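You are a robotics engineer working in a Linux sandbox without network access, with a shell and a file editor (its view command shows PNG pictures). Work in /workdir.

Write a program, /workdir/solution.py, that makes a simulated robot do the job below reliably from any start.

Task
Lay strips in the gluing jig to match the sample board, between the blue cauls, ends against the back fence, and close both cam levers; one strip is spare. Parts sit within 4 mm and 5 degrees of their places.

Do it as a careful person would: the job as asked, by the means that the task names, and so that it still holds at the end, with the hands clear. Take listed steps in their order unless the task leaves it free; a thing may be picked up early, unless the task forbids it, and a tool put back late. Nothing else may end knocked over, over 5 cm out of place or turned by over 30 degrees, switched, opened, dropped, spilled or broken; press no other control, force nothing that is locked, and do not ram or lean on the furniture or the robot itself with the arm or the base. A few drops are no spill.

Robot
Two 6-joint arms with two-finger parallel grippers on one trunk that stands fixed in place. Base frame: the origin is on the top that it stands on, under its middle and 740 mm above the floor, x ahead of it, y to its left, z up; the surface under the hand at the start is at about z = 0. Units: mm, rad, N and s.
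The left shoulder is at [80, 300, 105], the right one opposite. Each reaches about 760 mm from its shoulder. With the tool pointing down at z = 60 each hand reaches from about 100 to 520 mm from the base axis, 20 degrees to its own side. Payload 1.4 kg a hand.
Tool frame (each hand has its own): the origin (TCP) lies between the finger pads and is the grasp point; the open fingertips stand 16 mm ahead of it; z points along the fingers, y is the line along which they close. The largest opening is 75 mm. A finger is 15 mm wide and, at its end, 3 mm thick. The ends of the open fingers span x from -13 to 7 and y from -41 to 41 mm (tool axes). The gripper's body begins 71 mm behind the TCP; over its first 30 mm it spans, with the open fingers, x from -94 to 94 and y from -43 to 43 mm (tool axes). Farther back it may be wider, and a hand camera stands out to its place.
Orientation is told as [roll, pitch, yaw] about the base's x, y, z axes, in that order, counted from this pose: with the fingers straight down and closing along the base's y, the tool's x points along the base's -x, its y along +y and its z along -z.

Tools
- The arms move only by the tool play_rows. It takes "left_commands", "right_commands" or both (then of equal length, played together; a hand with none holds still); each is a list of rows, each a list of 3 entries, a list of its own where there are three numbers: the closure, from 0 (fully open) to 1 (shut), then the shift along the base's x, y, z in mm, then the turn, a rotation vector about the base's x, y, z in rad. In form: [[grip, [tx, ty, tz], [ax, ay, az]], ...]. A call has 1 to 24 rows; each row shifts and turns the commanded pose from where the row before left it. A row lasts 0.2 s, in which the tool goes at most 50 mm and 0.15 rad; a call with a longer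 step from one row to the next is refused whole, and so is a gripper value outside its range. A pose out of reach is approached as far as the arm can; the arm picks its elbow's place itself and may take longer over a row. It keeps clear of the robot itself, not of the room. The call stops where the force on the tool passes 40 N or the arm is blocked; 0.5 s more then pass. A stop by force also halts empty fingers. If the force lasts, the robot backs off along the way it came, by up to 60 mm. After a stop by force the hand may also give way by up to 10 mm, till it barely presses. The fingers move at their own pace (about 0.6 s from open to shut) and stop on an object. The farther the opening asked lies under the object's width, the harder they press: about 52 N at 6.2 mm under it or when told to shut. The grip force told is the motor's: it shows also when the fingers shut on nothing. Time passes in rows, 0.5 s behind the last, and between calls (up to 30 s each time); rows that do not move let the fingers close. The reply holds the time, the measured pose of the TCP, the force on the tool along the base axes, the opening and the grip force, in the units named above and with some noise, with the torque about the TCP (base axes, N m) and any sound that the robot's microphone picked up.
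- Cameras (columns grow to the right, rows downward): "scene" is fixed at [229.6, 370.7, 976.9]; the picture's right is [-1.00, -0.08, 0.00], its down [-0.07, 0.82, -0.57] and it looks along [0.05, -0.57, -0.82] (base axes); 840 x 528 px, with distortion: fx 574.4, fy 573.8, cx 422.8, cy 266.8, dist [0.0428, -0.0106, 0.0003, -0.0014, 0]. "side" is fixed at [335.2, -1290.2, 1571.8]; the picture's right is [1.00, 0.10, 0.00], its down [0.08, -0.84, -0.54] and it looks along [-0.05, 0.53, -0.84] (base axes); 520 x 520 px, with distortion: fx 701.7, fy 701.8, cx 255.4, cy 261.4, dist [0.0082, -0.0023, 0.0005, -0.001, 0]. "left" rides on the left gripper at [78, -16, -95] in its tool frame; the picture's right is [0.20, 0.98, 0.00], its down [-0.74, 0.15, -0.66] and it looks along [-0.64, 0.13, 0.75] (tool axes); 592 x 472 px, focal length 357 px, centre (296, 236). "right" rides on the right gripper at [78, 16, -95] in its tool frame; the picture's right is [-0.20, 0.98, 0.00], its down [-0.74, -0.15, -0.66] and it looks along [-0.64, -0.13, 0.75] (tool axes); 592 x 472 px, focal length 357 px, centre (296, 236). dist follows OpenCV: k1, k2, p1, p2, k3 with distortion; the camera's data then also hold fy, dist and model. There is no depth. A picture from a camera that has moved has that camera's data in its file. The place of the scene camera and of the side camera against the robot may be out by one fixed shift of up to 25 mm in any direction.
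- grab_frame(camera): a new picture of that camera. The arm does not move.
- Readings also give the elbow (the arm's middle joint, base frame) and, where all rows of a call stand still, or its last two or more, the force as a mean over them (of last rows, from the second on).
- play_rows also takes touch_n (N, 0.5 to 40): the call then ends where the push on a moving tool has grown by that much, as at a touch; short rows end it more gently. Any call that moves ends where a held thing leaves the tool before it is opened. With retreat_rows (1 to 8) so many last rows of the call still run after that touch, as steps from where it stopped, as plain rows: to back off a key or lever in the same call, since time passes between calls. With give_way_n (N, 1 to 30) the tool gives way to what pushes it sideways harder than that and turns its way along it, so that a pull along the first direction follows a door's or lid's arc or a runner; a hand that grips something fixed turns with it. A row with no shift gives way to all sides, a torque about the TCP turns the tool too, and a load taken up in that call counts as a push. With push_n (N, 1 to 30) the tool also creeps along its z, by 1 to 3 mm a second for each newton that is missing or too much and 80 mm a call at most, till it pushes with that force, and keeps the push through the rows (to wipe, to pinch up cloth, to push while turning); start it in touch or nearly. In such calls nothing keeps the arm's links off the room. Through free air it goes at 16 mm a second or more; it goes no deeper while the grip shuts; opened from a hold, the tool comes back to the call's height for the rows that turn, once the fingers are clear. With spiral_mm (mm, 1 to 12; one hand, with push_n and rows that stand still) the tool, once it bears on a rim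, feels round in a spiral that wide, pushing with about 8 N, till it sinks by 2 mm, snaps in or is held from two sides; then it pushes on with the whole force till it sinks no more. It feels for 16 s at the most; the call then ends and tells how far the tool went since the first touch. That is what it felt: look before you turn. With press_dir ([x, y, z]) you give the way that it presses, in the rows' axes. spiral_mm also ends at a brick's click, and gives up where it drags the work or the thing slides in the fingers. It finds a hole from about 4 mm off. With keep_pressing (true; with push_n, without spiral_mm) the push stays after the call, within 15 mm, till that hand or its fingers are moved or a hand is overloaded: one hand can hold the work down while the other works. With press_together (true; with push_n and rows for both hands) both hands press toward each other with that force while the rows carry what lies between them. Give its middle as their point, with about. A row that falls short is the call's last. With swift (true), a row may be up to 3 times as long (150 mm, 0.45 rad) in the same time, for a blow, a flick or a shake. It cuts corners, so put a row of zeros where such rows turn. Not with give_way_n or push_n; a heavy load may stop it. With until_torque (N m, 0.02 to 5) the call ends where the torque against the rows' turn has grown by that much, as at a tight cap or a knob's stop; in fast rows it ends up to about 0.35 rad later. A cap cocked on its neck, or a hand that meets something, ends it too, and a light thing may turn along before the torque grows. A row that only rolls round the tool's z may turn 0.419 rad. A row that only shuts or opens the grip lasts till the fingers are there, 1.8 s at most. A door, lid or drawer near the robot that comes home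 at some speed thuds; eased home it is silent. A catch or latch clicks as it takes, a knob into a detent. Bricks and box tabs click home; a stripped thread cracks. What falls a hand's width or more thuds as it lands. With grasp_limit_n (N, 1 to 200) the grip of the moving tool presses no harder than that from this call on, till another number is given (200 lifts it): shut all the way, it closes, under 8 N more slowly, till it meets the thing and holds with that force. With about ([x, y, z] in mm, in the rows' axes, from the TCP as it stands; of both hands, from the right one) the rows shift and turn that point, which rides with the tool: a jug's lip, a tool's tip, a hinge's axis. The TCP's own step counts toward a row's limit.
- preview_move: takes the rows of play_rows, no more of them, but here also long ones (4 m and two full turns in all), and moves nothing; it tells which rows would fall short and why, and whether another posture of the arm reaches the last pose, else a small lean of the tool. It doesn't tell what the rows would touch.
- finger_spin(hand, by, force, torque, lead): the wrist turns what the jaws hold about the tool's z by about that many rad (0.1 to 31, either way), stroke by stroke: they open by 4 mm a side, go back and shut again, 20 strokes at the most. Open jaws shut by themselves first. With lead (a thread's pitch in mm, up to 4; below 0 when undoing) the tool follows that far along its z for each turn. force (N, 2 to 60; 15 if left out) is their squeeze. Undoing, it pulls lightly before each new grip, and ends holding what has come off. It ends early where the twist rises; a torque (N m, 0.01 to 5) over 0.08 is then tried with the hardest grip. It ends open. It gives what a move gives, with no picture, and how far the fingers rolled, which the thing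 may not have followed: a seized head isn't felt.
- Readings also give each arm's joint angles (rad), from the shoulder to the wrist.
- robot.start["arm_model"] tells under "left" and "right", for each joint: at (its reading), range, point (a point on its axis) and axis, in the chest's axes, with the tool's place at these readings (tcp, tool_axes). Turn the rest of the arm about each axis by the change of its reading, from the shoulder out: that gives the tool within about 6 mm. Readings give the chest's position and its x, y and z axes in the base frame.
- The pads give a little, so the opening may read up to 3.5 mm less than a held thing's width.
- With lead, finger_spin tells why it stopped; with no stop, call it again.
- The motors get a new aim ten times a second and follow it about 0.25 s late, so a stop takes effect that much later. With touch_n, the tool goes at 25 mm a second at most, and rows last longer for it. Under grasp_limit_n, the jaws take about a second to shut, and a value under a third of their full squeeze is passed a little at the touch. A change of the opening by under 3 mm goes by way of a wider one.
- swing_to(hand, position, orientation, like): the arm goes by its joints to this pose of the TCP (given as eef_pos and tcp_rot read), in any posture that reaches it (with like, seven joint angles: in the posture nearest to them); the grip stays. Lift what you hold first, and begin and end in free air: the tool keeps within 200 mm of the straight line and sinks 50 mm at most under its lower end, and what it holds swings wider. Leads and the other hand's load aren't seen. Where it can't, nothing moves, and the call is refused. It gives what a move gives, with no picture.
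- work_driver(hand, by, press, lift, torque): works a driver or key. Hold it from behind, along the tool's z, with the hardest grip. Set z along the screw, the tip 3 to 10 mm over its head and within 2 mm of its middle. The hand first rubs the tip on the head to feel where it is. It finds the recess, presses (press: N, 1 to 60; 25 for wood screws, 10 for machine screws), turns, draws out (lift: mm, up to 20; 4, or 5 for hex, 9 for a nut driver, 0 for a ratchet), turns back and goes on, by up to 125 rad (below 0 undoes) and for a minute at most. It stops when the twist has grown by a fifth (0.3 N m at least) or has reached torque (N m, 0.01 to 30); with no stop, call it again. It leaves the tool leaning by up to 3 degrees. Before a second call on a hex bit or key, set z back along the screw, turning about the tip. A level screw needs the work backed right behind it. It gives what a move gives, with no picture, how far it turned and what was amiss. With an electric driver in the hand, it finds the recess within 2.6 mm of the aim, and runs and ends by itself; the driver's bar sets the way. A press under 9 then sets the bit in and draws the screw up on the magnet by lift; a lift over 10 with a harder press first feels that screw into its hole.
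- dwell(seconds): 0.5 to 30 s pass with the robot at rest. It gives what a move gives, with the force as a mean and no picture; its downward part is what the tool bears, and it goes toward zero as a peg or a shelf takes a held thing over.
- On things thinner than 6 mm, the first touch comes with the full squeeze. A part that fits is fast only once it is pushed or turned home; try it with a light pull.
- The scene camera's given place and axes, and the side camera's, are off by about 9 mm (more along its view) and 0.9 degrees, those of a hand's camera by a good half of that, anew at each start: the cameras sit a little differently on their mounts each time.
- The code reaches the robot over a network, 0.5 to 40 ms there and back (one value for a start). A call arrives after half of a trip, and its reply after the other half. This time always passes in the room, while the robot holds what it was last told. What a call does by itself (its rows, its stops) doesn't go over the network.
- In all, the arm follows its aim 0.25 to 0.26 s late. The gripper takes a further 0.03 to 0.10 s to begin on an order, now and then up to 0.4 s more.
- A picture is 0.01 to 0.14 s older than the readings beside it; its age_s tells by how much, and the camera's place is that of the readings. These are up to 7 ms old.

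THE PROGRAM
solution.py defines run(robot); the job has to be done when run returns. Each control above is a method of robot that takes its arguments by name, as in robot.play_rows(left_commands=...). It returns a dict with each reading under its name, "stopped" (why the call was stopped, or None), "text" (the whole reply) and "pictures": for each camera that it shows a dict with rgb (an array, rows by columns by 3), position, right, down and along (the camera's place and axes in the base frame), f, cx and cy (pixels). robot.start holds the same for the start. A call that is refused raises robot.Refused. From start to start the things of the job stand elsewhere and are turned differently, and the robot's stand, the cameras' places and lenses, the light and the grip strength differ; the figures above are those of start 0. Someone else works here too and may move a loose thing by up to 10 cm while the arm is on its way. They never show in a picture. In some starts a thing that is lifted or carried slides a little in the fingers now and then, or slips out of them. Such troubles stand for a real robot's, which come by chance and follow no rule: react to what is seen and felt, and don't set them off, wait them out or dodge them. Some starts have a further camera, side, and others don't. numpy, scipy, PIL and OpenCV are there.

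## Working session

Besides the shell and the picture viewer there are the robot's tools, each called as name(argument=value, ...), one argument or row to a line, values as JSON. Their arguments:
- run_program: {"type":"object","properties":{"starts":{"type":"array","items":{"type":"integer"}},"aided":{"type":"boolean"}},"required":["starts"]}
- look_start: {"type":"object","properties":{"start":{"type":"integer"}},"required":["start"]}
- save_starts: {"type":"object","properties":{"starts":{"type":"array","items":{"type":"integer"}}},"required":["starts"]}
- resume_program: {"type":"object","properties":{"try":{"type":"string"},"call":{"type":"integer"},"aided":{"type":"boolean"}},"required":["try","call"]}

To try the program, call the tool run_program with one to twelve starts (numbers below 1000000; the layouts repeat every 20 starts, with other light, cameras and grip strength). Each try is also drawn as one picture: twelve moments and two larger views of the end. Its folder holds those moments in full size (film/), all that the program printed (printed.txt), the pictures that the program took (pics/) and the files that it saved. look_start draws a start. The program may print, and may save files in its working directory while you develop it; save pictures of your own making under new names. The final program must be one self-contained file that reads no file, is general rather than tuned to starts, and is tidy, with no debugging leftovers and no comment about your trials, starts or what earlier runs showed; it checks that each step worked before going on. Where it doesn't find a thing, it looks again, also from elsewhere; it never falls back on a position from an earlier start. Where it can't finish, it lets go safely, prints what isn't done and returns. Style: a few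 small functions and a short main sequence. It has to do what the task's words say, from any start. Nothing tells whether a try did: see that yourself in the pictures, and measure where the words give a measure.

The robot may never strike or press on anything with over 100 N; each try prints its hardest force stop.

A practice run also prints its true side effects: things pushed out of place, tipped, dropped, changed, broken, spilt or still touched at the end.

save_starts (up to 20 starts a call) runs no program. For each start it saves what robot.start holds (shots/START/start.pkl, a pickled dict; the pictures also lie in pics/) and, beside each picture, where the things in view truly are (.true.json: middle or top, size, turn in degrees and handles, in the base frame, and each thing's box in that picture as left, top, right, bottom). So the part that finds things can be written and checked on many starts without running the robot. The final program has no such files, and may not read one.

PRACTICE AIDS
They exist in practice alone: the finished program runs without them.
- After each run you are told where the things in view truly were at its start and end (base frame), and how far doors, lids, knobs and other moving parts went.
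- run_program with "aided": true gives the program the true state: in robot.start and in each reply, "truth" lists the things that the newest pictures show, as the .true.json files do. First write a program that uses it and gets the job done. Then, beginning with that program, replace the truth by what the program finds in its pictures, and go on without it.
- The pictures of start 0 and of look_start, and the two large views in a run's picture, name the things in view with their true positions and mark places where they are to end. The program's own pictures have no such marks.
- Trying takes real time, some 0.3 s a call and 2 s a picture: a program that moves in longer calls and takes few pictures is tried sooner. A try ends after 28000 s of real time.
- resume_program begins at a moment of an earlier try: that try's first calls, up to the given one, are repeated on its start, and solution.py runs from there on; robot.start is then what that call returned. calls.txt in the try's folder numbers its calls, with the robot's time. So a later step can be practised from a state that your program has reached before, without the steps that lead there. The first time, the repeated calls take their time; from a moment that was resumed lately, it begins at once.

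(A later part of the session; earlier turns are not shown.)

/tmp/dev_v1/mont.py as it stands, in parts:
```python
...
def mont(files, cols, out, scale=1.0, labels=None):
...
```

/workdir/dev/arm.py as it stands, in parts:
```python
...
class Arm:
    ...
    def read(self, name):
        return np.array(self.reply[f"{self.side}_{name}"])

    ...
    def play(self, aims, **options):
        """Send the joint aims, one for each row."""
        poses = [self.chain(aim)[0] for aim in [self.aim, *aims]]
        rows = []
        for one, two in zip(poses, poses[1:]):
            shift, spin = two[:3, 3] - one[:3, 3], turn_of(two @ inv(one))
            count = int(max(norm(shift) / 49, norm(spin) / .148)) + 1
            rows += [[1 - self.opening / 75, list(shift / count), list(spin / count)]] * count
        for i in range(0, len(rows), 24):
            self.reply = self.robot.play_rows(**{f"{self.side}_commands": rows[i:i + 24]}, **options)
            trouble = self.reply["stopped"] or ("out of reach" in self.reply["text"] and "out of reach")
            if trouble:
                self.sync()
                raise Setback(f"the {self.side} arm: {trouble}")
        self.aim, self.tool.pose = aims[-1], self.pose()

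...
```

```bash
cd /workdir/dev && cat harness.py build.py calls.py
```

```text
"""dev harness: logs steps, overlays, est-vs-truth (truth is never used for control)"""
from rec import *
import sys, traceback, functools
ORDER=['caul','wide walnut','maple','padauk','maple','cherry','maple','padauk','maple','wide walnut','caul']
class H: pass
def log(*a):
    H.f.write(f"[{H.robot.n} {H.clock():.0f}s] "+' '.join(str(x) for x in a)+'\n'); H.f.flush()
def kind(n): return [k for k in KINDS if k in n][0]
def note_truth(tr):
    if not tr: return
    for t in tr:
        if 'pivot' in t: H.lev[t['name']]=t
    H.tr=tr
def X(b):
    "true base frame -> my frame"
    piv=H.lev['near cam lever']['pivot']; return b.jig.pose@inv(flat(*piv[:2]))
def compare(b):
    tr=H.robot.last.get('truth') if H.robot.last else None
    if not tr or not b.jig: return ''
    note_truth(tr)
    if 'near cam lever' not in H.lev: return ''
    T=[t for t in tr if 'size' in t and 'sample' not in t['name']]; out=[]; miss=[]; x=X(b); used=set()
    for t in T:
        c=carry(x,t['centre']); tp=x@flat(*t['centre'][:2],(t['yaw']+90)*DEG,t['centre'][2])
        if not b.parts: break
        p=min(b.parts,key=lambda p:norm(p.world()[:3,3]-c)); l=inv(tp)@p.world(); e=np.r_[l[:3,3],(heading(l)/DEG+90)%180-90]
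        if norm(e[:3])>40: miss.append(f"{kind(t['name'])[:6]}{np.round(t['centre']).astype(int).tolist()}".replace(' ','')); continue
        bad=abs(e[0])>4 or abs(e[1])>3 or abs(e[2])>3 or abs(e[3])>2 or p.name!=kind(t['name']) or t.get('tilt',0)>3
        bad=bad and (p.seated or norm(e[:3])>8 or p.name!=kind(t['name']) or t.get('tilt',0)>3)
        if bad or p.parent is not None or p is H.cur: out.append(f"{'*' if p is H.cur else ''}{kind(t['name'])}{'' if p.name==kind(t['name']) else '!='+p.name}{np.round(e,1).tolist()}"+(f" tilt{t['tilt']}/{np.arccos(min(1,abs(p.world()[2,1 if p.on_side else 2])))/DEG:.0f}" if t.get('tilt',0)>1 or p.askew or p.on_side else ''))
    lv=[round(t['now']) for t in H.lev.values()]; new=[m for m in miss if m not in H.miss]; H.miss+=new
    return '; '.join(out).replace(', ',',')+(' lev '+str(lv) if any(lv) else '')+(' MISS '+' '.join(new) if new else '')
def wrap(mod,name,desc):
    f=getattr(mod,name)
    def g(*a,**k):
        log('>',name,desc(*a,**k)); return f(*a,**k)
    setattr(mod,name,g)
def where(b,p): return f"{p.name} {np.round(p.world()[:3,3]).astype(int).tolist()} {heading(p.world())/DEG:.0f}"
def cur(p): H.cur=p; return p
def install():
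    if getattr(M,'_inst',0): return
    M._inst=1
    init=Bench.__init__
    def __init__(s,r): init(s,r); H.bench=s
    Bench.__init__=__init__
    for nm in ('look','survey'):
        def mk(nm,f):
            def g(s,a,*r,**k):
                p=a.pose() if nm=='look' else None; n0=list(s.parts); t=time.process_time(); v=f(s,a,*r,**k); t=time.process_time()-t; H.k+=1; H.view=v
                if v is None: log(nm,'None'); return v
                cv2.imwrite(f'o{H.k:03}.jpg',draw(v,s.bodies()+([v.fingers] if nm=='look' else [])),[1,88])
                d=np.round(between(p,a.pose())*[1,1,1,57,57,57],1).tolist() if nm=='look' else a
                sup=np.round(v.outline.support(*v.outline.bodies[:-1]),2).tolist() if nm=='look' else ''
                log(f"{nm} o{H.k:03} {t:.1f}s",d,sup,*[f"-({where(s,q)})" for q in n0 if q not in s.parts],*[f"+({where(s,q)})" for q in s.parts if q not in n0],'|',compare(s)); return v
            return g
        setattr(Bench,nm,mk(nm,getattr(Bench,nm)))
    wrap(M,'pick',lambda b,a,p,*r:a.side+' '+where(b,cur(p)))
    wrap(M,'drag',lambda b,a,p,sh:a.side+' '+where(b,cur(p))+str(np.round(sh)))
    for nm in ('push_sideways',):
        if hasattr(M,nm): wrap(M,nm,lambda b,a,p,s,*r:cur(p).name+' '+str(np.round(offset(p,s),1)))
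    for nm in ('lay','swing_step','recover','set_aside','hand_over','hunt','work_free'):
        if hasattr(M,nm): wrap(M,nm,lambda *r,**k:'')
    rl=M.relocate
    def relocate(v,b,p,*a,**k):
        o=p.pose; r=rl(v,b,p,*a,**k)
        if r: log('RELOC',p.name,np.round(between(o,p.pose)*[1,1,1,57,57,57]))
        return r
    M.relocate=relocate
    fs=M.find_stray
    def find_stray(v,b,l):
        p=fs(v,b,l); log('STRAY',p and (where(b,cur(p)),p.on_side,np.round(p.pose[2,:3],2).tolist(),np.round(p.dbg,2).tolist()))
        if p: cv2.imwrite(f'o{H.k:03}s.jpg',draw(v,b+[p]),[1,88])
        return p
    M.find_stray=find_stray
    pg=M.approach
    def approach(b,a,p,g):
        H.cur=p; r=pg(b,a,p,g); l=inv(p.pose)@r; v=H.view
        log('GRASP back %.0f lean %.0f roll %.0f open %.0f j3 %.0f'%(-l[0,3],np.arcsin(l[0,2])/DEG,np.arcsin(l[1,2])/DEG,a.opening-p.width,a.solve(r)[0][2]/DEG),p.name,'cover',np.round([cover(v,v.outline.bodies,p,[c])[0] for c in range(6)],2).tolist(),round(v.outline.support(p)[1],2)); return r
    M.approach=approach
    def pr(*a): log('PRINT',*a); H.prints.append(' '.join(map(str,a)))
    M.print=pr
def verdict(robot):
    T=[]
    for c in H.bench.fixed_cameras:
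        tr=robot.grab_frame(camera=c).get('truth'); note_truth(tr)
        for t in tr or []:
            if 'size' in t and all(norm(np.subtract(t['centre'],u['centre']))>1 for u in T): T.append(t)
    if not T: return
    piv=H.lev['near cam lever']['pivot']; y=piv[1]+276; out=[]; ok=True
    for n in ORDER:
        w=KINDS[n][1]; c=np.array([piv[0]+52,y-w/2,12+KINDS[n][2]/2]); y-=w
        t=min([t for t in T if n in t['name']] or T,key=lambda t:norm(c-t['centre'])); e=t['centre']-c; a=t['yaw']%180-90
        out.append(f"{e[0]:.0f},{e[1]:.0f}"+(f",z{e[2]:.0f}" if abs(e[2])>1 else '')+(f",a{a:.0f}" if a else '')); ok&=norm(e)<4 and abs(a)<5
    lv=[round(t['now']) for t in H.lev.values()]
    print('VERDICT','OK' if ok and min(lv)>90 else 'FAIL',*out,lv)
def run(robot,main=None):
    install(); H.robot=robot=Rec(robot); H.f=open('log.txt','w'); H.k=0; H.lev={}; H.cur=None; H.prints=[]; H.miss=[]
    H.clock=lambda:next((r['clock'] for _,_,r in robot.log[::-1] if 'clock' in r),0)
    note_truth(robot.start.get('truth')); t=time.time()
    try: (main or M.run)(robot)
    except Exception: s=traceback.format_exc(); log(s); print(s[-500:])
    print(' / '.join(H.prints)[-400:]); print(f'{robot.n} calls {H.clock():.0f}s real {time.time()-t:.0f}s')
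    pickle.dump(robot.log,open('log.pkl','wb')); verdict(robot)
import sys,os
D='/workdir/dev/'
src=''.join(open(D+f).read() for f in ('see.py','models.py','arm.py','bench.py','skills.py') if os.path.exists(D+f))
open(D+'main.py','w').write(src)
if len(sys.argv)>1 and sys.argv[1]=='final': open('/workdir/solution.py','w').write(src)
else: open('/workdir/solution.py','w').write("import os,sys\nos.environ['OMP_NUM_THREADS']=os.environ['OPENBLAS_NUM_THREADS']='1'\nsys.path.insert(0,'/workdir/dev')\nfrom %s import run\n"%(sys.argv[1] if len(sys.argv)>1 else 'harness'))
print(src.count('\n'),'lines')
import pickle,sys,numpy as np
np.set_printoptions(precision=1,suppress=True,linewidth=200)
L=pickle.load(open(f'/workdir/runs/{sys.argv[1]}/log.pkl','rb')); a,b=int(sys.argv[2]),int(sys.argv[3]); side='right'
for i in range(a,min(b,len(L))+1):
    n,kw,r=L[i-1]
    if n=='grab_frame': print(i,n,kw['camera']); continue
    side='left' if 'left_commands' in kw or kw.get('hand')=='left' else 'right'; rows=kw.get(side+'_commands',[])
    print(i,n[:5],f"{r['clock']:.1f}",len(rows),np.sum([x[1] for x in rows],0) if rows else '',np.array(r[side+'_eef_pos']),'q',np.degrees(r[side+'_joint angles'])[[0,1,3,4,5,6]].round().astype(int),'F',np.array(r[side+'_force']).round().astype(int),r[side+'_width'],(r['stopped'] or '')[:60],*[l[:200] for l in r['text'].split('\n') if 'reach' in l or 'sound' in l])
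```

```bash
cd /workdir/dev && python3 - <<'E'
s=open('arm.py').read()
s=s.replace('''            self.reply = self.robot.play_rows(**{f"{self.side}_commands": rows[i:i + 24]}, **options)
            trouble = self.reply["stopped"] or ("out of reach" in self.reply["text"] and "out of reach")
''','''            try:
                self.reply = self.robot.play_rows(**{f"{self.side}_commands": rows[i:i + 24]}, **options)
                trouble = "out of reach" if "out of reach" in self.reply["text"] else self.reply["stopped"]
            except self.robot.Refused as refusal:
                trouble = refusal
''')
open('arm.py','w').write(s)
E
python3 build.py
```

```text
1515 lines
```

run_program(
  starts=[0,2,3,6,8,16],
  aided=true,
)

```text
start 0: the program ran to its end; ended at 842 s after 447 calls; force stops 0; side effects: none; picture: runs/018_start0/film.png
truly, at the start (base frame, mm): blue caul middle [277.0, 19.0, 20.0], turned -5.0 degrees; wide walnut strip middle [279.0, -656.0, 11.0], turned 2.0 degrees; narrow maple strip middle [341.0, 13.0, 11.0], turned 2.0 degrees; narrow padauk strip middle [381.0, -635.0, 11.0], turned 179.0 degrees; narrow maple strip middle [584.0, -38.0, 11.0], turned -8.0 degrees; wide cherry strip middle [150.0, -34.0, 11.0], turned -16.0 degrees; narrow maple strip middle [117.0, -522.0, 11.0], turned 35.0 degrees; narrow padauk strip middle [450.0, 7.0, 11.0], turned 7.0 degrees; narrow maple strip middle [603.0, -562.0, 11.0], turned -3.0 degrees; wide walnut strip middle [392.0, 36.0, 11.0], turned 4.0 degrees; blue caul middle [427.0, -627.0, 20.0], turned 1.0 degrees; narrow walnut strip middle [335.0, -625.0, 11.0], turned 1.0 degrees; near cam lever middle [279.0, -430.0, 31.0], turned to 0.0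 degrees (shut 0.0, open 100.0); far cam lever middle [389.0, -430.0, 31.0], turned to 0.0 degrees (shut 0.0, open 100.0)
truly, at the end (base frame, mm): blue caul middle [340.0, -150.0, 32.0], turned -90.0 degrees; wide walnut strip middle [339.0, -335.0, 23.0], turned 90.0 degrees; narrow maple strip middle [340.0, -198.0, 23.0], turned -90.0 degrees; narrow padauk strip middle [340.0, -296.0, 23.0], turned -90.0 degrees; narrow maple strip middle [340.0, -230.0, 23.0], turned -90.0 degrees; wide cherry strip middle [340.0, -255.0, 23.0], turned -90.0 degrees; narrow maple strip middle [340.0, -312.0, 23.0], turned 90.0 degrees; narrow padauk strip middle [340.0, -214.0, 23.0], turned -90.0 degrees; narrow maple strip middle [340.0, -280.0, 23.0], turned -90.0 degrees; wide walnut strip middle [339.0, -175.0, 23.0], turned -90.0 degrees; blue caul middle [340.0, -360.0, 32.0], turned 90.0 degrees; near cam lever middle [275.0, -404.0, 31.0], turned to 100.0 degrees (shut 0.0, open 100.0); far cam lever middle [385.0, -404.0, 31.0], turned to 100.0 degrees (shut 0.0, open 100.0); narrow walnut strip middle [335.0, -625.0, 11.0], turned 1.0 degrees
truly, parts that move: near cam lever turns from 0 (shut) to 100 (open) degrees: 0 at the start, 0 to 100 on the way, 100 at the end; far cam lever turns from 0 (shut) to 100 (open) degrees: 0 at the start, 0 to 100 on the way, 100 at the end
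setback: the right arm: out of reach / setback: the right arm: out of reach / done
445 calls 841s real 1356s
VERDICT OK 0,0 -1,0 0,0 0,0 0,0 0,0 0,0 0,0 0,0 -1,0 0,0 [100, 100]

start 2: the program ran to its end; ended at 575 s after 282 calls; force stops 0; side effects: gj strip4 is still touched; picture: runs/018_start2/film.png
truly, at the start (base frame, mm): blue caul middle [257.0, 196.0, 20.0], turned -4.0 degrees; wide walnut strip middle [272.0, -460.0, 11.0], turned -2.0 degrees; narrow maple strip middle [310.0, 213.0, 11.0], turned -7.0 degrees; narrow padauk strip middle [384.0, -501.0, 11.0], turned 7.0 degrees; narrow maple strip middle [572.0, 262.0, 11.0], turned -163.0 degrees; wide cherry strip middle [167.0, 63.0, 11.0], turned -9.0 degrees; narrow maple strip middle [166.0, -447.0, 11.0], turned -31.0 degrees; narrow padauk strip middle [439.0, 172.0, 11.0], turned 0.0 degrees; narrow maple strip middle [599.0, -331.0, 11.0], turned -6.0 degrees; wide walnut strip middle [387.0, 188.0, 11.0], turned 1.0 degrees; blue caul middle [451.0, -525.0, 20.0], turned -5.0 degrees; narrow walnut strip middle [335.0, -475.0, 11.0], turned 1.0 degrees; near cam lever middle [279.0, -280.0, 31.0], turned to 0.0 degrees (shut 0.0, open 100.0); far cam lever middle [389.0, -280.0, 31.0], turned to 0.0 degrees (shut 0.0, open 100.0)
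truly, at the end (base frame, mm): blue caul middle [257.0, 196.0, 20.0], turned -4.0 degrees; wide walnut strip middle [340.0, -25.0, 23.0], turned 90.0 degrees; narrow maple strip middle [310.0, 213.0, 11.0], turned -7.0 degrees; narrow padauk strip middle [340.0, -70.0, 23.0], turned 90.0 degrees; narrow maple strip middle [148.0, -68.0, 76.0], turned -33.0 degrees; wide cherry strip middle [168.0, 65.0, 11.0], turned -9.0 degrees; narrow maple strip middle [330.0, -51.0, 20.0], turned -101.0 degrees; narrow padauk strip middle [439.0, 172.0, 11.0], turned 0.0 degrees; narrow maple strip middle [341.0, -48.0, 39.0], turned -90.0 degrees; wide walnut strip middle [387.0, 188.0, 11.0], turned 1.0 degrees; blue caul middle [340.0, 0.0, 32.0], turned -90.0 degrees; near cam lever middle [279.0, -280.0, 31.0], turned to 0.0 degrees (shut 0.0, open 100.0); narrow walnut strip middle [335.0, -475.0, 11.0], turned 1.0 degrees; far cam lever middle [389.0, -280.0, 31.0], turned to 0.0 degrees (shut 0.0, open 100.0)
truly, parts that move: near cam lever turns from 0 (shut) to 100 (open) degrees: 0 at the start, 0 to 0 on the way, 0 at the end; far cam lever turns from 0 (shut) to 100 (open) degrees: 0 at the start, 0 to 0 on the way, 0 at the end
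e commanded pose is now the measured one / setback: the right arm: stopped in row 6 (right hand): the held thing left the tool; the commanded pose is now the measured one / setback: the right arm: stopped in row 1 (right hand): the held thing left the tool; the commanded pose is now the measured one / setback: what the fingers closed on is 1 mm wide / not done: there is no free place for the maple
280 calls 567s real 901s
VERDICT FAIL 0,0 0,0 -10,-3,z-3,a-11 0,-6 -10,29,z-3,a-11 -172,170,z-12,a81 -10,79,z-3,a-11 0,76 -10,111,z-3,a-11 0,160 0,210 [0, 0]

start 3: the program ran to its end; ended at 878 s after 416 calls; force stops 0; side effects: none; picture: runs/018_start3/film.png
truly, at the start (base frame, mm): blue caul middle [288.0, 126.0, 20.0], turned -178.0 degrees; wide walnut strip middle [278.0, -514.0, 11.0], turned -5.0 degrees; narrow maple strip middle [342.0, 122.0, 11.0], turned 4.0 degrees; narrow padauk strip middle [375.0, -572.0, 11.0], turned 2.0 degrees; narrow maple strip middle [601.0, 123.0, 11.0], turned 7.0 degrees; wide cherry strip middle [215.0, 130.0, 11.0], turned -15.0 degrees; narrow maple strip middle [126.0, -461.0, 11.0], turned -8.0 degrees; narrow padauk strip middle [467.0, 107.0, 11.0], turned 8.0 degrees; narrow maple strip middle [634.0, -418.0, 11.0], turned 11.0 degrees; wide walnut strip middle [396.0, 170.0, 11.0], turned -3.0 degrees; blue caul middle [433.0, -503.0, 20.0], turned -1.0 degrees; narrow walnut strip middle [335.0, -525.0, 11.0], turned 1.0 degrees; near cam lever middle [279.0, -330.0, 31.0], turned to 0.0 degrees (shut 0.0, open 100.0); far cam lever middle [389.0, -330.0, 31.0], turned to 0.0 degrees (shut 0.0, open 100.0)
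truly, at the end (base frame, mm): blue caul middle [287.0, 125.0, 20.0], turned -178.0 degrees; wide walnut strip middle [340.0, -75.0, 23.0], turned 90.0 degrees; narrow maple strip middle [339.0, -134.0, 39.0], turned -92.0 degrees; narrow padauk strip middle [340.0, -114.0, 23.0], turned 90.0 degrees; narrow maple strip middle [266.0, -133.0, 20.0], turned 93.0 degrees; wide cherry strip middle [215.0, 130.0, 11.0], turned -15.0 degrees; narrow maple strip middle [126.0, -461.0, 11.0], turned -8.0 degrees; narrow padauk strip middle [467.0, 107.0, 11.0], turned 8.0 degrees; narrow maple strip middle [340.0, -98.0, 23.0], turned -90.0 degrees; wide walnut strip middle [396.0, 169.0, 11.0], turned -3.0 degrees; blue caul middle [340.0, -50.0, 32.0], turned 90.0 degrees; near cam lever middle [279.0, -330.0, 31.0], turned to 0.0 degrees (shut 0.0, open 100.0); narrow walnut strip middle [335.0, -525.0, 11.0], turned 1.0 degrees; far cam lever middle [389.0, -330.0, 31.0], turned to 0.0 degrees (shut 0.0, open 100.0)
truly, parts that move: near cam lever turns from 0 (shut) to 100 (open) degrees: 0 at the start, 0 to 0 on the way, 0 at the end; far cam lever turns from 0 (shut) to 100 (open) degrees: 0 at the start, 0 to 0 on the way, 0 at the end
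setback: the maple isn't where it was / setback: the left arm: out of reach / not done: no cherry was found
414 calls 877s real 1578s
VERDICT FAIL 0,0 0,0 0,0 0,0 -1,-4,z16,a-2 -125,285,z-12,a75 -1,46,z16,a-2 0,82 -1,78,z16,a-2 0,160 0,210 [0, 0]

start 6: the program ran to its end; ended at 874 s after 456 calls; force stops 0; side effects: none; picture: runs/018_start6/film.png
truly, at the start (base frame, mm): blue caul middle [253.0, 607.0, 20.0], turned -21.0 degrees; wide walnut strip middle [284.0, -64.0, 11.0], turned 2.0 degrees; narrow maple strip middle [341.0, 588.0, 11.0], turned -4.0 degrees; narrow padauk strip middle [398.0, -73.0, 11.0], turned -10.0 degrees; narrow maple strip middle [545.0, 549.0, 11.0], turned -4.0 degrees; wide cherry strip middle [106.0, 525.0, 11.0], turned -31.0 degrees; narrow maple strip middle [182.0, 18.0, 11.0], turned 29.0 degrees; narrow padauk strip middle [461.0, 610.0, 11.0], turned 2.0 degrees; narrow maple strip middle [634.0, -22.0, 11.0], turned 10.0 degrees; wide walnut strip middle [396.0, 601.0, 11.0], turned 3.0 degrees; blue caul middle [552.0, 27.0, 20.0], turned 7.0 degrees; narrow walnut strip middle [335.0, -75.0, 11.0], turned 1.0 degrees; far cam lever middle [389.0, 120.0, 31.0], turned to 0.0 degrees (shut 0.0, open 100.0); near cam lever middle [279.0, 120.0, 31.0], turned to 0.0 degrees (shut 0.0, open 100.0)
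truly, at the end (base frame, mm): blue caul middle [340.0, 190.0, 32.0], turned -90.0 degrees; wide walnut strip middle [340.0, 215.0, 23.0], turned 90.0 degrees; narrow maple strip middle [340.0, 352.0, 23.0], turned -90.0 degrees; narrow padauk strip middle [340.0, 254.0, 23.0], turned 90.0 degrees; narrow maple strip middle [340.0, 270.0, 23.0], turned 90.0 degrees; wide cherry strip middle [340.0, 295.0, 23.0], turned -90.0 degrees; narrow maple strip middle [340.0, 320.0, 23.0], turned 90.0 degrees; narrow padauk strip middle [340.0, 336.0, 23.0], turned -90.0 degrees; narrow maple strip middle [340.0, 238.0, 23.0], turned 90.0 degrees; wide walnut strip middle [340.0, 375.0, 23.0], turned -90.0 degrees; blue caul middle [340.0, 400.0, 32.0], turned -90.0 degrees; near cam lever middle [275.0, 146.0, 31.0], turned to 100.0 degrees (shut 0.0, open 100.0); far cam lever middle [385.0, 146.0, 31.0], turned to 100.0 degrees (shut 0.0, open 100.0); narrow walnut strip middle [335.0, -75.0, 11.0], turned 1.0 degrees; striped sample board middle [653.0, 295.0, 125.0], turned -90.0 degrees
truly, parts that move: far cam lever turns from 0 (shut) to 100 (open) degrees: 0 at the start, 0 to 100 on the way, 100 at the end; near cam lever turns from 0 (shut) to 100 (open) degrees: 0 at the start, 0 to 100 on the way, 100 at the end
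done
454 calls 874s real 1429s
VERDICT OK 0,0 0,0 0,0 0,0 0,0 0,0 0,0 0,0 0,0 0,0 0,0 [100, 100]

start 8: the program ran to its end; ended at 597 s after 305 calls; force stops 0; side effects: none; picture: runs/018_start8/film.png
truly, at the start (base frame, mm): blue caul middle [186.0, 75.0, 20.0], turned -7.0 degrees; wide walnut strip middle [175.0, -652.0, 11.0], turned -3.0 degrees; narrow maple strip middle [248.0, 19.0, 11.0], turned -1.0 degrees; narrow padauk strip middle [304.0, -586.0, 11.0], turned 2.0 degrees; narrow maple strip middle [467.0, 11.0, 11.0], turned -3.0 degrees; wide cherry strip middle [110.0, 43.0, 11.0], turned 5.0 degrees; narrow maple strip middle [40.0, -544.0, 11.0], turned -10.0 degrees; narrow padauk strip middle [348.0, 30.0, 11.0], turned 2.0 degrees; narrow maple strip middle [444.0, -592.0, 11.0], turned 12.0 degrees; wide walnut strip middle [295.0, 14.0, 11.0], turned -4.0 degrees; blue caul middle [350.0, -616.0, 20.0], turned 1.0 degrees; striped sample board middle [553.0, -255.0, 125.0], turned -90.0 degrees; far cam lever middle [289.0, -430.0, 31.0], turned to 0.0 degrees (shut 0.0, open 100.0); near cam lever middle [179.0, -430.0, 31.0], turned to 0.0 degrees (shut 0.0, open 100.0); narrow walnut strip middle [235.0, -625.0, 11.0], turned 1.0 degrees
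truly, at the end (base frame, mm): blue caul middle [240.0, -150.0, 32.0], turned -90.0 degrees; wide walnut strip middle [175.0, -652.0, 11.0], turned -3.0 degrees; narrow maple strip middle [240.0, -198.0, 23.0], turned -90.0 degrees; narrow padauk strip middle [304.0, -586.0, 11.0], turned 2.0 degrees; narrow maple strip middle [467.0, 11.0, 11.0], turned -3.0 degrees; wide cherry strip middle [239.0, -255.0, 23.0], turned -90.0 degrees; narrow maple strip middle [240.0, -230.0, 23.0], turned 90.0 degrees; narrow padauk strip middle [240.0, -214.0, 23.0], turned -90.0 degrees; narrow maple strip middle [239.0, -280.0, 23.0], turned 90.0 degrees; wide walnut strip middle [240.0, -175.0, 23.0], turned -90.0 degrees; blue caul middle [350.0, -616.0, 20.0], turned 1.0 degrees; near cam lever middle [179.0, -430.0, 31.0], turned to 0.0 degrees (shut 0.0, open 100.0); far cam lever middle [289.0, -430.0, 31.0], turned to 0.0 degrees (shut 0.0, open 100.0); narrow walnut strip middle [235.0, -625.0, 11.0], turned 1.0 degrees; striped sample board middle [553.0, -255.0, 125.0], turned -90.0 degrees
truly, parts that move: far cam lever turns from 0 (shut) to 100 (open) degrees: 0 at the start, 0 to 0 on the way, 0 at the end; near cam lever turns from 0 (shut) to 100 (open) degrees: 0 at the start, 0 to 0 on the way, 0 at the end
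setback: the right arm: out of reach / setback: the right arm: out of reach / setback: the right arm: out of reach / setback: the right arm: out of reach / not done: no padauk was found
303 calls 594s real 990s
VERDICT FAIL 0,0 0,0 0,0 0,0 0,0 -1,0 -1,0 0,82 -1,32 0,160 0,210 [0, 0]

start 16: the program ran to its end; ended at 662 s after 360 calls; force stops 0; side effects: none; picture: runs/018_start16/film.png
truly, at the start (base frame, mm): blue caul middle [215.0, 602.0, 20.0], turned 2.0 degrees; wide walnut strip middle [272.0, -114.0, 11.0], turned -4.0 degrees; narrow maple strip middle [321.0, 585.0, 11.0], turned -9.0 degrees; narrow padauk strip middle [385.0, -81.0, 11.0], turned -1.0 degrees; narrow maple strip middle [625.0, 508.0, 11.0], turned 26.0 degrees; wide cherry strip middle [150.0, 528.0, 11.0], turned 6.0 degrees; narrow maple strip middle [186.0, -66.0, 11.0], turned -8.0 degrees; narrow padauk strip middle [435.0, 566.0, 11.0], turned 4.0 degrees; narrow maple strip middle [424.0, -111.0, 11.0], turned 3.0 degrees; wide walnut strip middle [381.0, 590.0, 11.0], turned 3.0 degrees; blue caul middle [554.0, -104.0, 20.0], turned 169.0 degrees; narrow walnut strip middle [335.0, -75.0, 11.0], turned 1.0 degrees; far cam lever middle [389.0, 120.0, 31.0], turned to 0.0 degrees (shut 0.0, open 100.0); near cam lever middle [279.0, 120.0, 31.0], turned to 0.0 degrees (shut 0.0, open 100.0)
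truly, at the end (base frame, mm): blue caul middle [340.0, 400.0, 32.0], turned -90.0 degrees; wide walnut strip middle [272.0, -114.0, 11.0], turned -4.0 degrees; narrow maple strip middle [340.0, 352.0, 23.0], turned -90.0 degrees; narrow padauk strip middle [385.0, -81.0, 11.0], turned -1.0 degrees; narrow maple strip middle [340.0, 270.0, 23.0], turned -90.0 degrees; wide cherry strip middle [340.0, 295.0, 23.0], turned -90.0 degrees; narrow maple strip middle [340.0, 320.0, 23.0], turned 90.0 degrees; narrow padauk strip middle [340.0, 336.0, 23.0], turned -90.0 degrees; narrow maple strip middle [424.0, -111.0, 11.0], turned 3.0 degrees; wide walnut strip middle [340.0, 375.0, 23.0], turned -90.0 degrees; blue caul middle [554.0, -104.0, 20.0], turned 169.0 degrees; narrow walnut strip middle [335.0, -75.0, 11.0], turned 1.0 degrees; near cam lever middle [279.0, 120.0, 31.0], turned to 0.0 degrees (shut 0.0, open 100.0); far cam lever middle [389.0, 120.0, 31.0], turned to 0.0 degrees (shut 0.0, open 100.0); striped sample board middle [653.0, 295.0, 125.0], turned -90.0 degrees
truly, parts that move: far cam lever turns from 0 (shut) to 100 (open) degrees: 0 at the start, 0 to 0 on the way, 0 at the end; near cam lever turns from 0 (shut) to 100 (open) degrees: 0 at the start, 0 to 0 on the way, 0 at the end
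not done: no padauk was found
358 calls 659s real 1015s
VERDICT FAIL 0,0 0,0 0,0 0,0 0,0 0,0 0,0 0,82 0,32 0,160 0,210 [0, 0]
```

```bash
cd /workdir/runs; for s in 8 16; do echo == $s; head -4 018_start$s/log.txt | cut -c1-900; tail -42 018_start$s/log.txt | cut -c1-230; done
```

```text
== 8
[10 12s] look o001 0.6s [-1.0, 2.4, 1.7, -0.4, -1.4, -0.4] [710.0, 0.64] | 
[11 12s] survey o002 8.6s scene  +(maple [445, -593, 11] 103) +(wide walnut [295, 12, 11] 86) +(padauk [349, 26, 11] 92) +(narrow walnut [234, -626, 11] 91) +(maple [39, -543, 11] 79) +(maple [467, 7, 11] 87) +(wide walnut [175, -652, 11] 86) |  MISS caul[186,75,20] maple[248,19,11] padauk[304,-586,11] cherry[110,43,11] caul[350,-616,20]
[13 24s] survey o003 6.5s scene  +(maple [248, 18, 11] 90) +(caul [186, 72, 20] 83) | 
[13 24s] > pick right caul [186, 72, 20] 83
[216 397s] look o044 1.3s [-0.7, 0.7, 0.5, 0.4, -0.6, 0.8] [1172.0, 0.79] | *cherry[-1.2,0.3,0.0,0.0]
[216 397s] > pick right maple [444, -591, 11] 103
[219 415s] look o045 3.7s [1.0, -0.9, 0.5, -0.8, 0.4, -0.3] [176.0, 0.86] | *maple[-2.1,-0.4,0.0,-0.0]
[221 423s] look o046 0.7s [-0.1, 0.4, -0.9, 0.3, 0.2, -0.1] [139.0, 0.86] | *maple[-4.6,0.2,0.0,0.4]
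[221 423s] GRASP back -60 lean 26 roll 0 open 28 j3 52 maple cover [0.0, 0.009999999776482582, 0.8399999737739563, 0.10000000149011612, 0.029999999329447746, 0.0] 0.86
[230 433s] look o047 0.9s [-0.0, -0.0, 0.1, -0.0, -0.0, 0.0] [121.0, 0.85] | *maple[-3.8,-3.0,2.4,-0.1] tilt2/1
[230 433s] > lay 
[232 440s] look o048 2.3s [-1.7, -1.4, 0.2, 0.2, 0.5, -0.1] [895.0, 0.63] | *maple[-2.5,0.0,0.7,0.6] tilt2/2
[235 445s] look o049 2.1s [0.2, 1.4, 0.4, -0.0, -0.6, -0.1] [746.0, 0.61] | *maple[-6.0,-0.3,-0.7,-0.1]
[243 457s] look o050 3.8s [2.2, 0.1, -1.1, -0.2, -0.5, 0.2] [874.0, 0.58] | *maple[1.5,-0.5,0.0,0.1]
[243 457s] > push_sideways maple [ -1.5 -18.5   0.1]
[254 478s] look o051 1.3s [-0.6, 1.2, 0.8, 0.5, 0.0, 0.5] [1248.0, 0.77] | *maple[0.9,-0.3,0.0,-0.1]
[256 483s] survey o052 4.0s scene  | *maple[0.9,0.0,0.0,0.0]
[257 483s] survey None
[259 493s] survey o054 4.0s scene  | *maple[0.9,0.0,0.0,0.0]
[260 493s] survey None
[260 493s] > hunt 
[263 504s] look o056 0.6s [0.7, -2.7, 0.2, -0.4, 0.2, -0.5] [1071.0, 0.72] | *maple[0.9,0.0,0.0,0.0]
[263 504s] STRAY None
[265 511s] look o057 0.6s [-3.0, 1.1, -0.3, -0.1, -0.3, 0.1] [1203.0, 0.74] | *maple[0.9,0.0,0.0,0.0]
[265 511s] STRAY None
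[267 517s] look o058 0.5s [3.0, 1.9, -0.1, 0.1, 0.3, 0.3] [1050.0, 0.74] | *maple[0.9,0.0,0.0,0.0]
[267 517s] STRAY None
[269 520s] look o059 0.5s [-1.6, -1.6, -0.3, 0.3, -0.0, -0.8] [1422.0, 0.74] | *maple[0.9,0.0,0.0,0.0]
[269 520s] STRAY None
[271 524s] look o060 0.4s [0.6, -0.8, -0.1, -0.7, -0.1, 0.2] [1131.0, 0.71] | *maple[0.9,0.0,0.0,0.0]
[271 524s] STRAY None
[274 536s] look o061 0.4s [1.2, 0.2, 0.4, 0.2, 0.1, 0.2] [1124.0, 0.77] | *maple[0.9,0.0,0.0,0.0]
[274 536s] STRAY None
[277 548s] look o062 0.4s [-1.9, -1.7, -0.1, 0.2, -0.1, -0.5] [1079.0, 0.72] | *maple[0.9,0.0,0.0,0.0]
[277 548s] STRAY None
[280 557s] look o063 0.8s [1.5, 1.2, -0.6, -0.9, 0.5, 0.4] [274.0, 0.77] | *maple[0.9,0.0,0.0,0.0]
[282 559s] look o064 2.7s [-0.2, -0.0, 0.4, 0.6, -0.4, 0.2] [379.0, 0.8] | *maple[0.9,0.0,0.0,0.0]
[284 564s] look o065 2.4s [-0.5, 0.2, 0.7, 0.8, -0.0, 0.1] [609.0, 0.69] | *maple[0.9,0.0,0.0,0.0]
[286 568s] look o066 0.7s [-1.7, -0.9, -0.0, -0.2, 0.6, -0.1] [760.0, 0.67] | *maple[0.9,0.0,0.0,0.0]
[288 571s] look o067 0.5s [-0.1, -1.1, -0.2, -0.5, 0.4, 0.1] [847.0, 0.71] | *maple[0.9,0.0,0.0,0.0]
[290 573s] look o068 0.6s [1.4, 0.1, 0.5, 0.1, -0.4, -0.1] [264.0, 0.86] | *maple[0.9,0.0,0.0,0.0]
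[297 585s] look o069 0.6s [-6.6, -10.3, 2.7, -0.1, -2.8, 2.3] [932.0, 0.69] | *maple[0.9,0.0,0.0,0.0]
[299 587s] look o070 1.7s [-0.0, -1.7, -1.2, 0.0, -0.0, -0.2] [997.0, 0.75] | *maple[0.9,0.0,0.0,0.0]
[301 591s] look o071 1.4s [-0.3, -0.8, -0.5, 0.0, -0.4, 0.3] [332.0, 0.61] | *maple[0.9,0.0,0.0,0.0]
[303 594s] look o072 2.6s [-1.9, 0.8, -0.1, 0.1, -0.0, -0.2] [36.0, 0.83] | *maple[0.9,0.0,0.0,0.0]
[303 594s] PRINT not done: no padauk was found
== 16
[10 14s] look o001 0.5s [-0.3, 0.0, -0.7, 2.1, -0.3, -2.9] [660.0, 0.68] | 
[11 14s] survey o002 8.9s scene  +(wide walnut [276, -111, 11] 87) +(maple [189, -64, 11] 83) +(narrow walnut [339, -72, 11] 92) +(caul [209, 602, 20] 92) +(caul [559, -99, 20] 80) +(maple [324, 638, 11] 81) +(maple [618, 514, 11] 116) |  MISS maple[321,585,11] padauk[385,-81,11] cherry[150,528,11] padauk[435,566,11] maple[424,-111,11] widew[381,590,11]
[11 14s] > pick left caul [209, 602, 20] 92
[13 28s] look o003 5.3s [-1.2, 4.9, 0.9, 0.1, -0.1, 0.3] [373.0, 0.76] +(wide walnut [377, 591, 11] 94) | *caul[-1.2,0.7,0.0,0.1]
[280 494s] look o055 1.2s [-2.2, 0.9, -0.7, -0.4, 1.0, 0.4] [1141.0, 0.83] | *wide walnut[-1.9,-0.1,0.0,-0.2]
[280 494s] > pick left maple [618, 513, 11] 116
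[282 500s] look o056 0.9s [-1.4, -0.1, -0.4, -0.3, -0.2, -0.4] [310.0, 0.8] | *maple[-0.0,0.9,0.0,-0.0]
[284 504s] look o057 0.6s [0.4, -0.8, -0.8, -0.1, 0.1, -0.0] [199.0, 0.86] | *maple[2.1,1.1,0.0,-0.1]
[284 504s] GRASP back -0 lean -0 roll -30 open 28 j3 58 maple cover [0.0, 0.009999999776482582, 0.7900000214576721, 0.14000000059604645, 0.05000000074505806, 0.0] 0.86
[289 510s] look o058 1.1s [0.2, 0.0, 0.3, 0.1, -0.0, -0.0] [149.0, 0.85] | *maple[2.9,1.6,3.9,0.8] tilt26/25
[289 510s] > lay 
[292 524s] look o059 1.8s [0.1, 0.8, 0.3, -0.1, -0.6, -0.6] [1272.0, 0.78] | *maple[0.6,-0.3,1.8,0.2]
[296 529s] look o060 1.7s [0.6, -1.1, 0.8, 0.0, 0.5, 0.7] [919.0, 0.8] | *maple[-1.1,-0.2,2.5,-0.2] tilt2/1
[303 540s] look o061 1.0s [-0.8, -0.0, 0.4, -0.0, -0.2, 0.1] [1219.0, 0.8] | *maple[-0.0,-0.7,0.0,-0.0]
[303 540s] > push_sideways maple [ -0.  -18.7  -0. ]
[312 555s] look o062 1.5s [1.1, 1.8, -0.5, 0.6, 0.1, 0.3] [1022.0, 0.84] | *maple[-1.3,0.3,0.0,0.1]
[315 563s] survey o063 4.4s scene  | *maple[-1.3,0.0,0.0,0.0]
[316 563s] survey o064 3.2s side  | *maple[-1.3,0.0,0.0,0.0]
[318 575s] survey o065 4.0s scene  | *maple[-1.3,0.0,0.0,0.0]
[319 575s] survey o066 3.2s side  | *maple[-1.3,0.0,0.0,0.0]
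[319 575s] > hunt 
[321 587s] look o067 0.4s [-1.0, 0.0, -0.5, 0.0, -0.0, -0.2] [1025.0, 0.82] | *maple[-1.3,0.0,0.0,0.0]
[321 587s] STRAY None
[323 591s] look o068 0.4s [3.8, -0.5, 0.7, 0.1, -0.1, -0.9] [1607.0, 0.69] | *maple[-1.3,0.0,0.0,0.0]
[323 591s] STRAY None
[325 596s] look o069 0.4s [-1.5, 0.9, 1.0, -0.4, -0.1, 1.1] [1267.0, 0.73] | *maple[-1.3,0.0,0.0,0.0]
[325 596s] STRAY None
[327 599s] look o070 0.4s [-0.3, 0.2, -1.4, 0.3, 0.4, -1.1] [1226.0, 0.76] | *maple[-1.3,0.0,0.0,0.0]
[327 599s] STRAY None
[329 602s] look o071 0.3s [-1.0, -0.0, 0.7, 0.1, -0.3, 1.2] [888.0, 0.83] | *maple[-1.3,0.0,0.0,0.0]
[329 602s] STRAY None
[331 608s] look o072 0.5s [3.0, -2.9, 0.1, -0.9, -0.5, -0.9] [1508.0, 0.76] | *maple[-1.3,0.0,0.0,0.0]
[331 608s] STRAY None
[333 614s] look o073 0.4s [-1.8, 1.8, -0.1, 0.6, 0.5, 0.9] [1028.0, 0.82] | *maple[-1.3,0.0,0.0,0.0]
[333 614s] STRAY None
[335 620s] look o074 2.0s [-0.8, -0.3, -0.0, -0.1, 0.2, -0.5] [0.0, 0.0] | *maple[-1.3,0.0,0.0,0.0]
[337 624s] look o075 0.6s [0.1, -0.1, -0.0, 0.0, 0.0, 0.0] [4.0, 0.77] | *maple[-1.3,0.0,0.0,0.0]
[339 626s] look o076 0.5s [-1.8, 0.1, -0.2, 0.1, 0.3, 0.1] [708.0, 0.77] | *maple[-1.3,0.0,0.0,0.0]
[341 629s] look o077 0.5s [1.1, 0.8, -0.3, -0.1, -0.0, -0.1] [1093.0, 0.78] | *maple[-1.3,0.0,0.0,0.0]
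[343 631s] look o078 2.8s [1.9, -0.4, 0.0, 0.2, -0.5, 0.1] [1305.0, 0.71] | *maple[-1.3,0.0,0.0,0.0]
[345 636s] look o079 1.1s [0.8, -2.6, -1.2, -0.5, 0.1, 0.0] [707.0, 0.76] | *maple[-1.3,0.0,0.0,0.0]
[352 649s] look o080 0.6s [-3.7, 0.5, -0.5, 1.0, -0.2, 0.6] [1157.0, 0.77] | *maple[-1.3,0.0,0.0,0.0]
[354 651s] look o081 1.7s [1.4, -1.3, -0.2, 0.4, 0.2, 0.1] [974.0, 0.82] | *maple[-1.3,0.0,0.0,0.0]
[356 655s] look o082 2.2s [-2.8, 0.3, -0.7, 0.1, -0.6, -0.2] [856.0, 0.74] | *maple[-1.3,0.0,0.0,0.0]
[358 659s] look o083 3.3s [-1.4, -1.7, -1.6, -0.4, -0.2, 0.0] [170.0, 0.84] | *maple[-1.3,0.0,0.0,0.0]
[358 659s] PRINT not done: no padauk was found
```

```bash
cd /workdir/dev; cat mont.py rec.py t10.py; python3 -c "
from mont import *
mont(['../runs/018_start16/o002.jpg','../runs/018_start16/o065.jpg','../runs/018_start8/o002.jpg','../runs/018_start8/o054.jpg'],2,'/workdir/view/a.png',1.0)"
```

```text
import sys, cv2, numpy as np
def mont(files, cols, out, scale=1.0, labels=None):
    ims=[cv2.imread(f) if isinstance(f,str) else f for f in files]
    ims=[cv2.resize(i,None,fx=scale,fy=scale,interpolation=cv2.INTER_AREA if scale<1 else cv2.INTER_CUBIC) for i in ims]
    h=max(i.shape[0] for i in ims); w=max(i.shape[1] for i in ims)
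    rows=(len(ims)+cols-1)//cols
    M=np.zeros((rows*h,cols*w,3),np.uint8)
    for k,i in enumerate(ims):
        i=i.copy()
        if labels: cv2.putText(i,str(labels[k]),(5,20),0,0.6,(0,255,255),2)
        M[k//cols*h:k//cols*h+i.shape[0],k%cols*w:k%cols*w+i.shape[1]]=i
    cv2.imwrite(out,M)
"""dev helpers: logging robot, overlays"""
import os,pickle,time,numpy as np,cv2
cv2.setNumThreads(1)
import main as M
from main import *
np.set_printoptions(precision=1,suppress=True,linewidth=170)
class Rec:
    def __init__(s,robot):
        s.r=robot; s.start=robot.start; s.Refused=robot.Refused; s.log=[]; s.truth={t['name']+str(i):t for i,t in enumerate(robot.start.get('truth',[]))}; s.n=0; s.last=None
    def __getattr__(s,name):
        f=getattr(s.r,name)
        def g(**kw):
            r=f(**kw); s.n+=1
            if name=='grab_frame': s.last=r
            s.log.append((name,kw,{k:v for k,v in r.items() if k not in('pictures',)})); return r
        return g
def draw(v,bodies,z=1):
    im=cv2.resize(v.rgb[...,::-1].astype(np.uint8),None,fx=z,fy=z,interpolation=cv2.INTER_CUBIC); o=Outline(v,bodies,4)
    for k in o.pixels: cv2.circle(im,tuple((((k+.5)*z-.5)*16).astype(int)),8,(0,255,0),-1,cv2.LINE_AA,4)
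    return im
def truth_parts(tr,jig):
    piv=[t for t in tr if t['name']=='near cam lever'][0]['pivot']; X=jig.pose@inv(flat(*piv[:2])); out=[]
    for t in tr:
        if 'size' in t and 'sample' not in t['name']:
            n=[k for k in KINDS if k in t['name']][0]; out.append(Part(n,X@flat(*t['centre'][:2],(t['yaw']+90)*DEG,t['centre'][2])))
    return out
import os; os.environ['OMP_NUM_THREADS']='1'
from rec import *
np.set_printoptions(precision=2,suppress=True,linewidth=170)
def views():
  for i,camn,pose,piv,tr in pickle.load(open('/workdir/dev/reg.pkl','rb')):
    s=pickle.load(open(f'/workdir/shots/{i}/start.pkl','rb')); v=View(s['pictures'][camn],Body('c',[],pose)); B=make_jig(flat(*piv[:2])); B+=make_sample(B[0]); v.classify(B)
    yield i,camn,v,B,truth_parts(tr,B[0])
if __name__=='__main__':
  R=[];Q=[]
  for i,camn,v,B,P in views():
    T=[]
    for y in(80,57,41,25,0,-25,-41,-57,-80):
        px=v.project(carry(B[-1].world(),[(x,y+d,11) for x in range(-60,95,5) for d in(-3,0,3)])); px=px[v.inside(px)].round().astype(int)
        T.append(np.median(v.tone[px[:,1],px[:,0]],0) if len(px) else np.full(3,np.nan))
    T=np.array(T); R.append(T-np.median(T[[1,3,5,7]],0))
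    for p in P:
        if p.colour==BROWN and p.width>20 and cover(v,B+P,p,BROWN)[0]>.7:
            px=v.project(carry(p.world(),[(x,d,11) for x in range(-85,95,5) for d in(-6,0,6)])); px=px[v.inside(px)].round().astype(int)
            Q.append((p.name=='cherry',i,camn=='side',*np.median(v.tone[px[:,1],px[:,0]],0)))
  R=np.array(R)
  for n,k in(('walnut',[0,8]),('maple',[1,3,5,7]),('padauk',[2,6]),('cherry',[4])):
    X=R[:,k].reshape(-1,3); print(n,np.nanpercentile(X,[0,5,50,95,100],axis=0).T.round(2).tolist())
  Q=np.array(Q,float)
  for c in(1,0): X=Q[Q[:,0]==c]; print(c,len(X),np.percentile(X[:,3:],[0,5,25,50,75,95,100],axis=0).T)
  X=np.c_[Q[:,3:],np.ones(len(Q))]; w=np.linalg.lstsq(X,Q[:,0]*2-1,rcond=None)[0]; print(w,np.sort((X@w)[Q[:,0]==1])[:6],np.sort((X@w)[Q[:,0]==0])[-6:])
```

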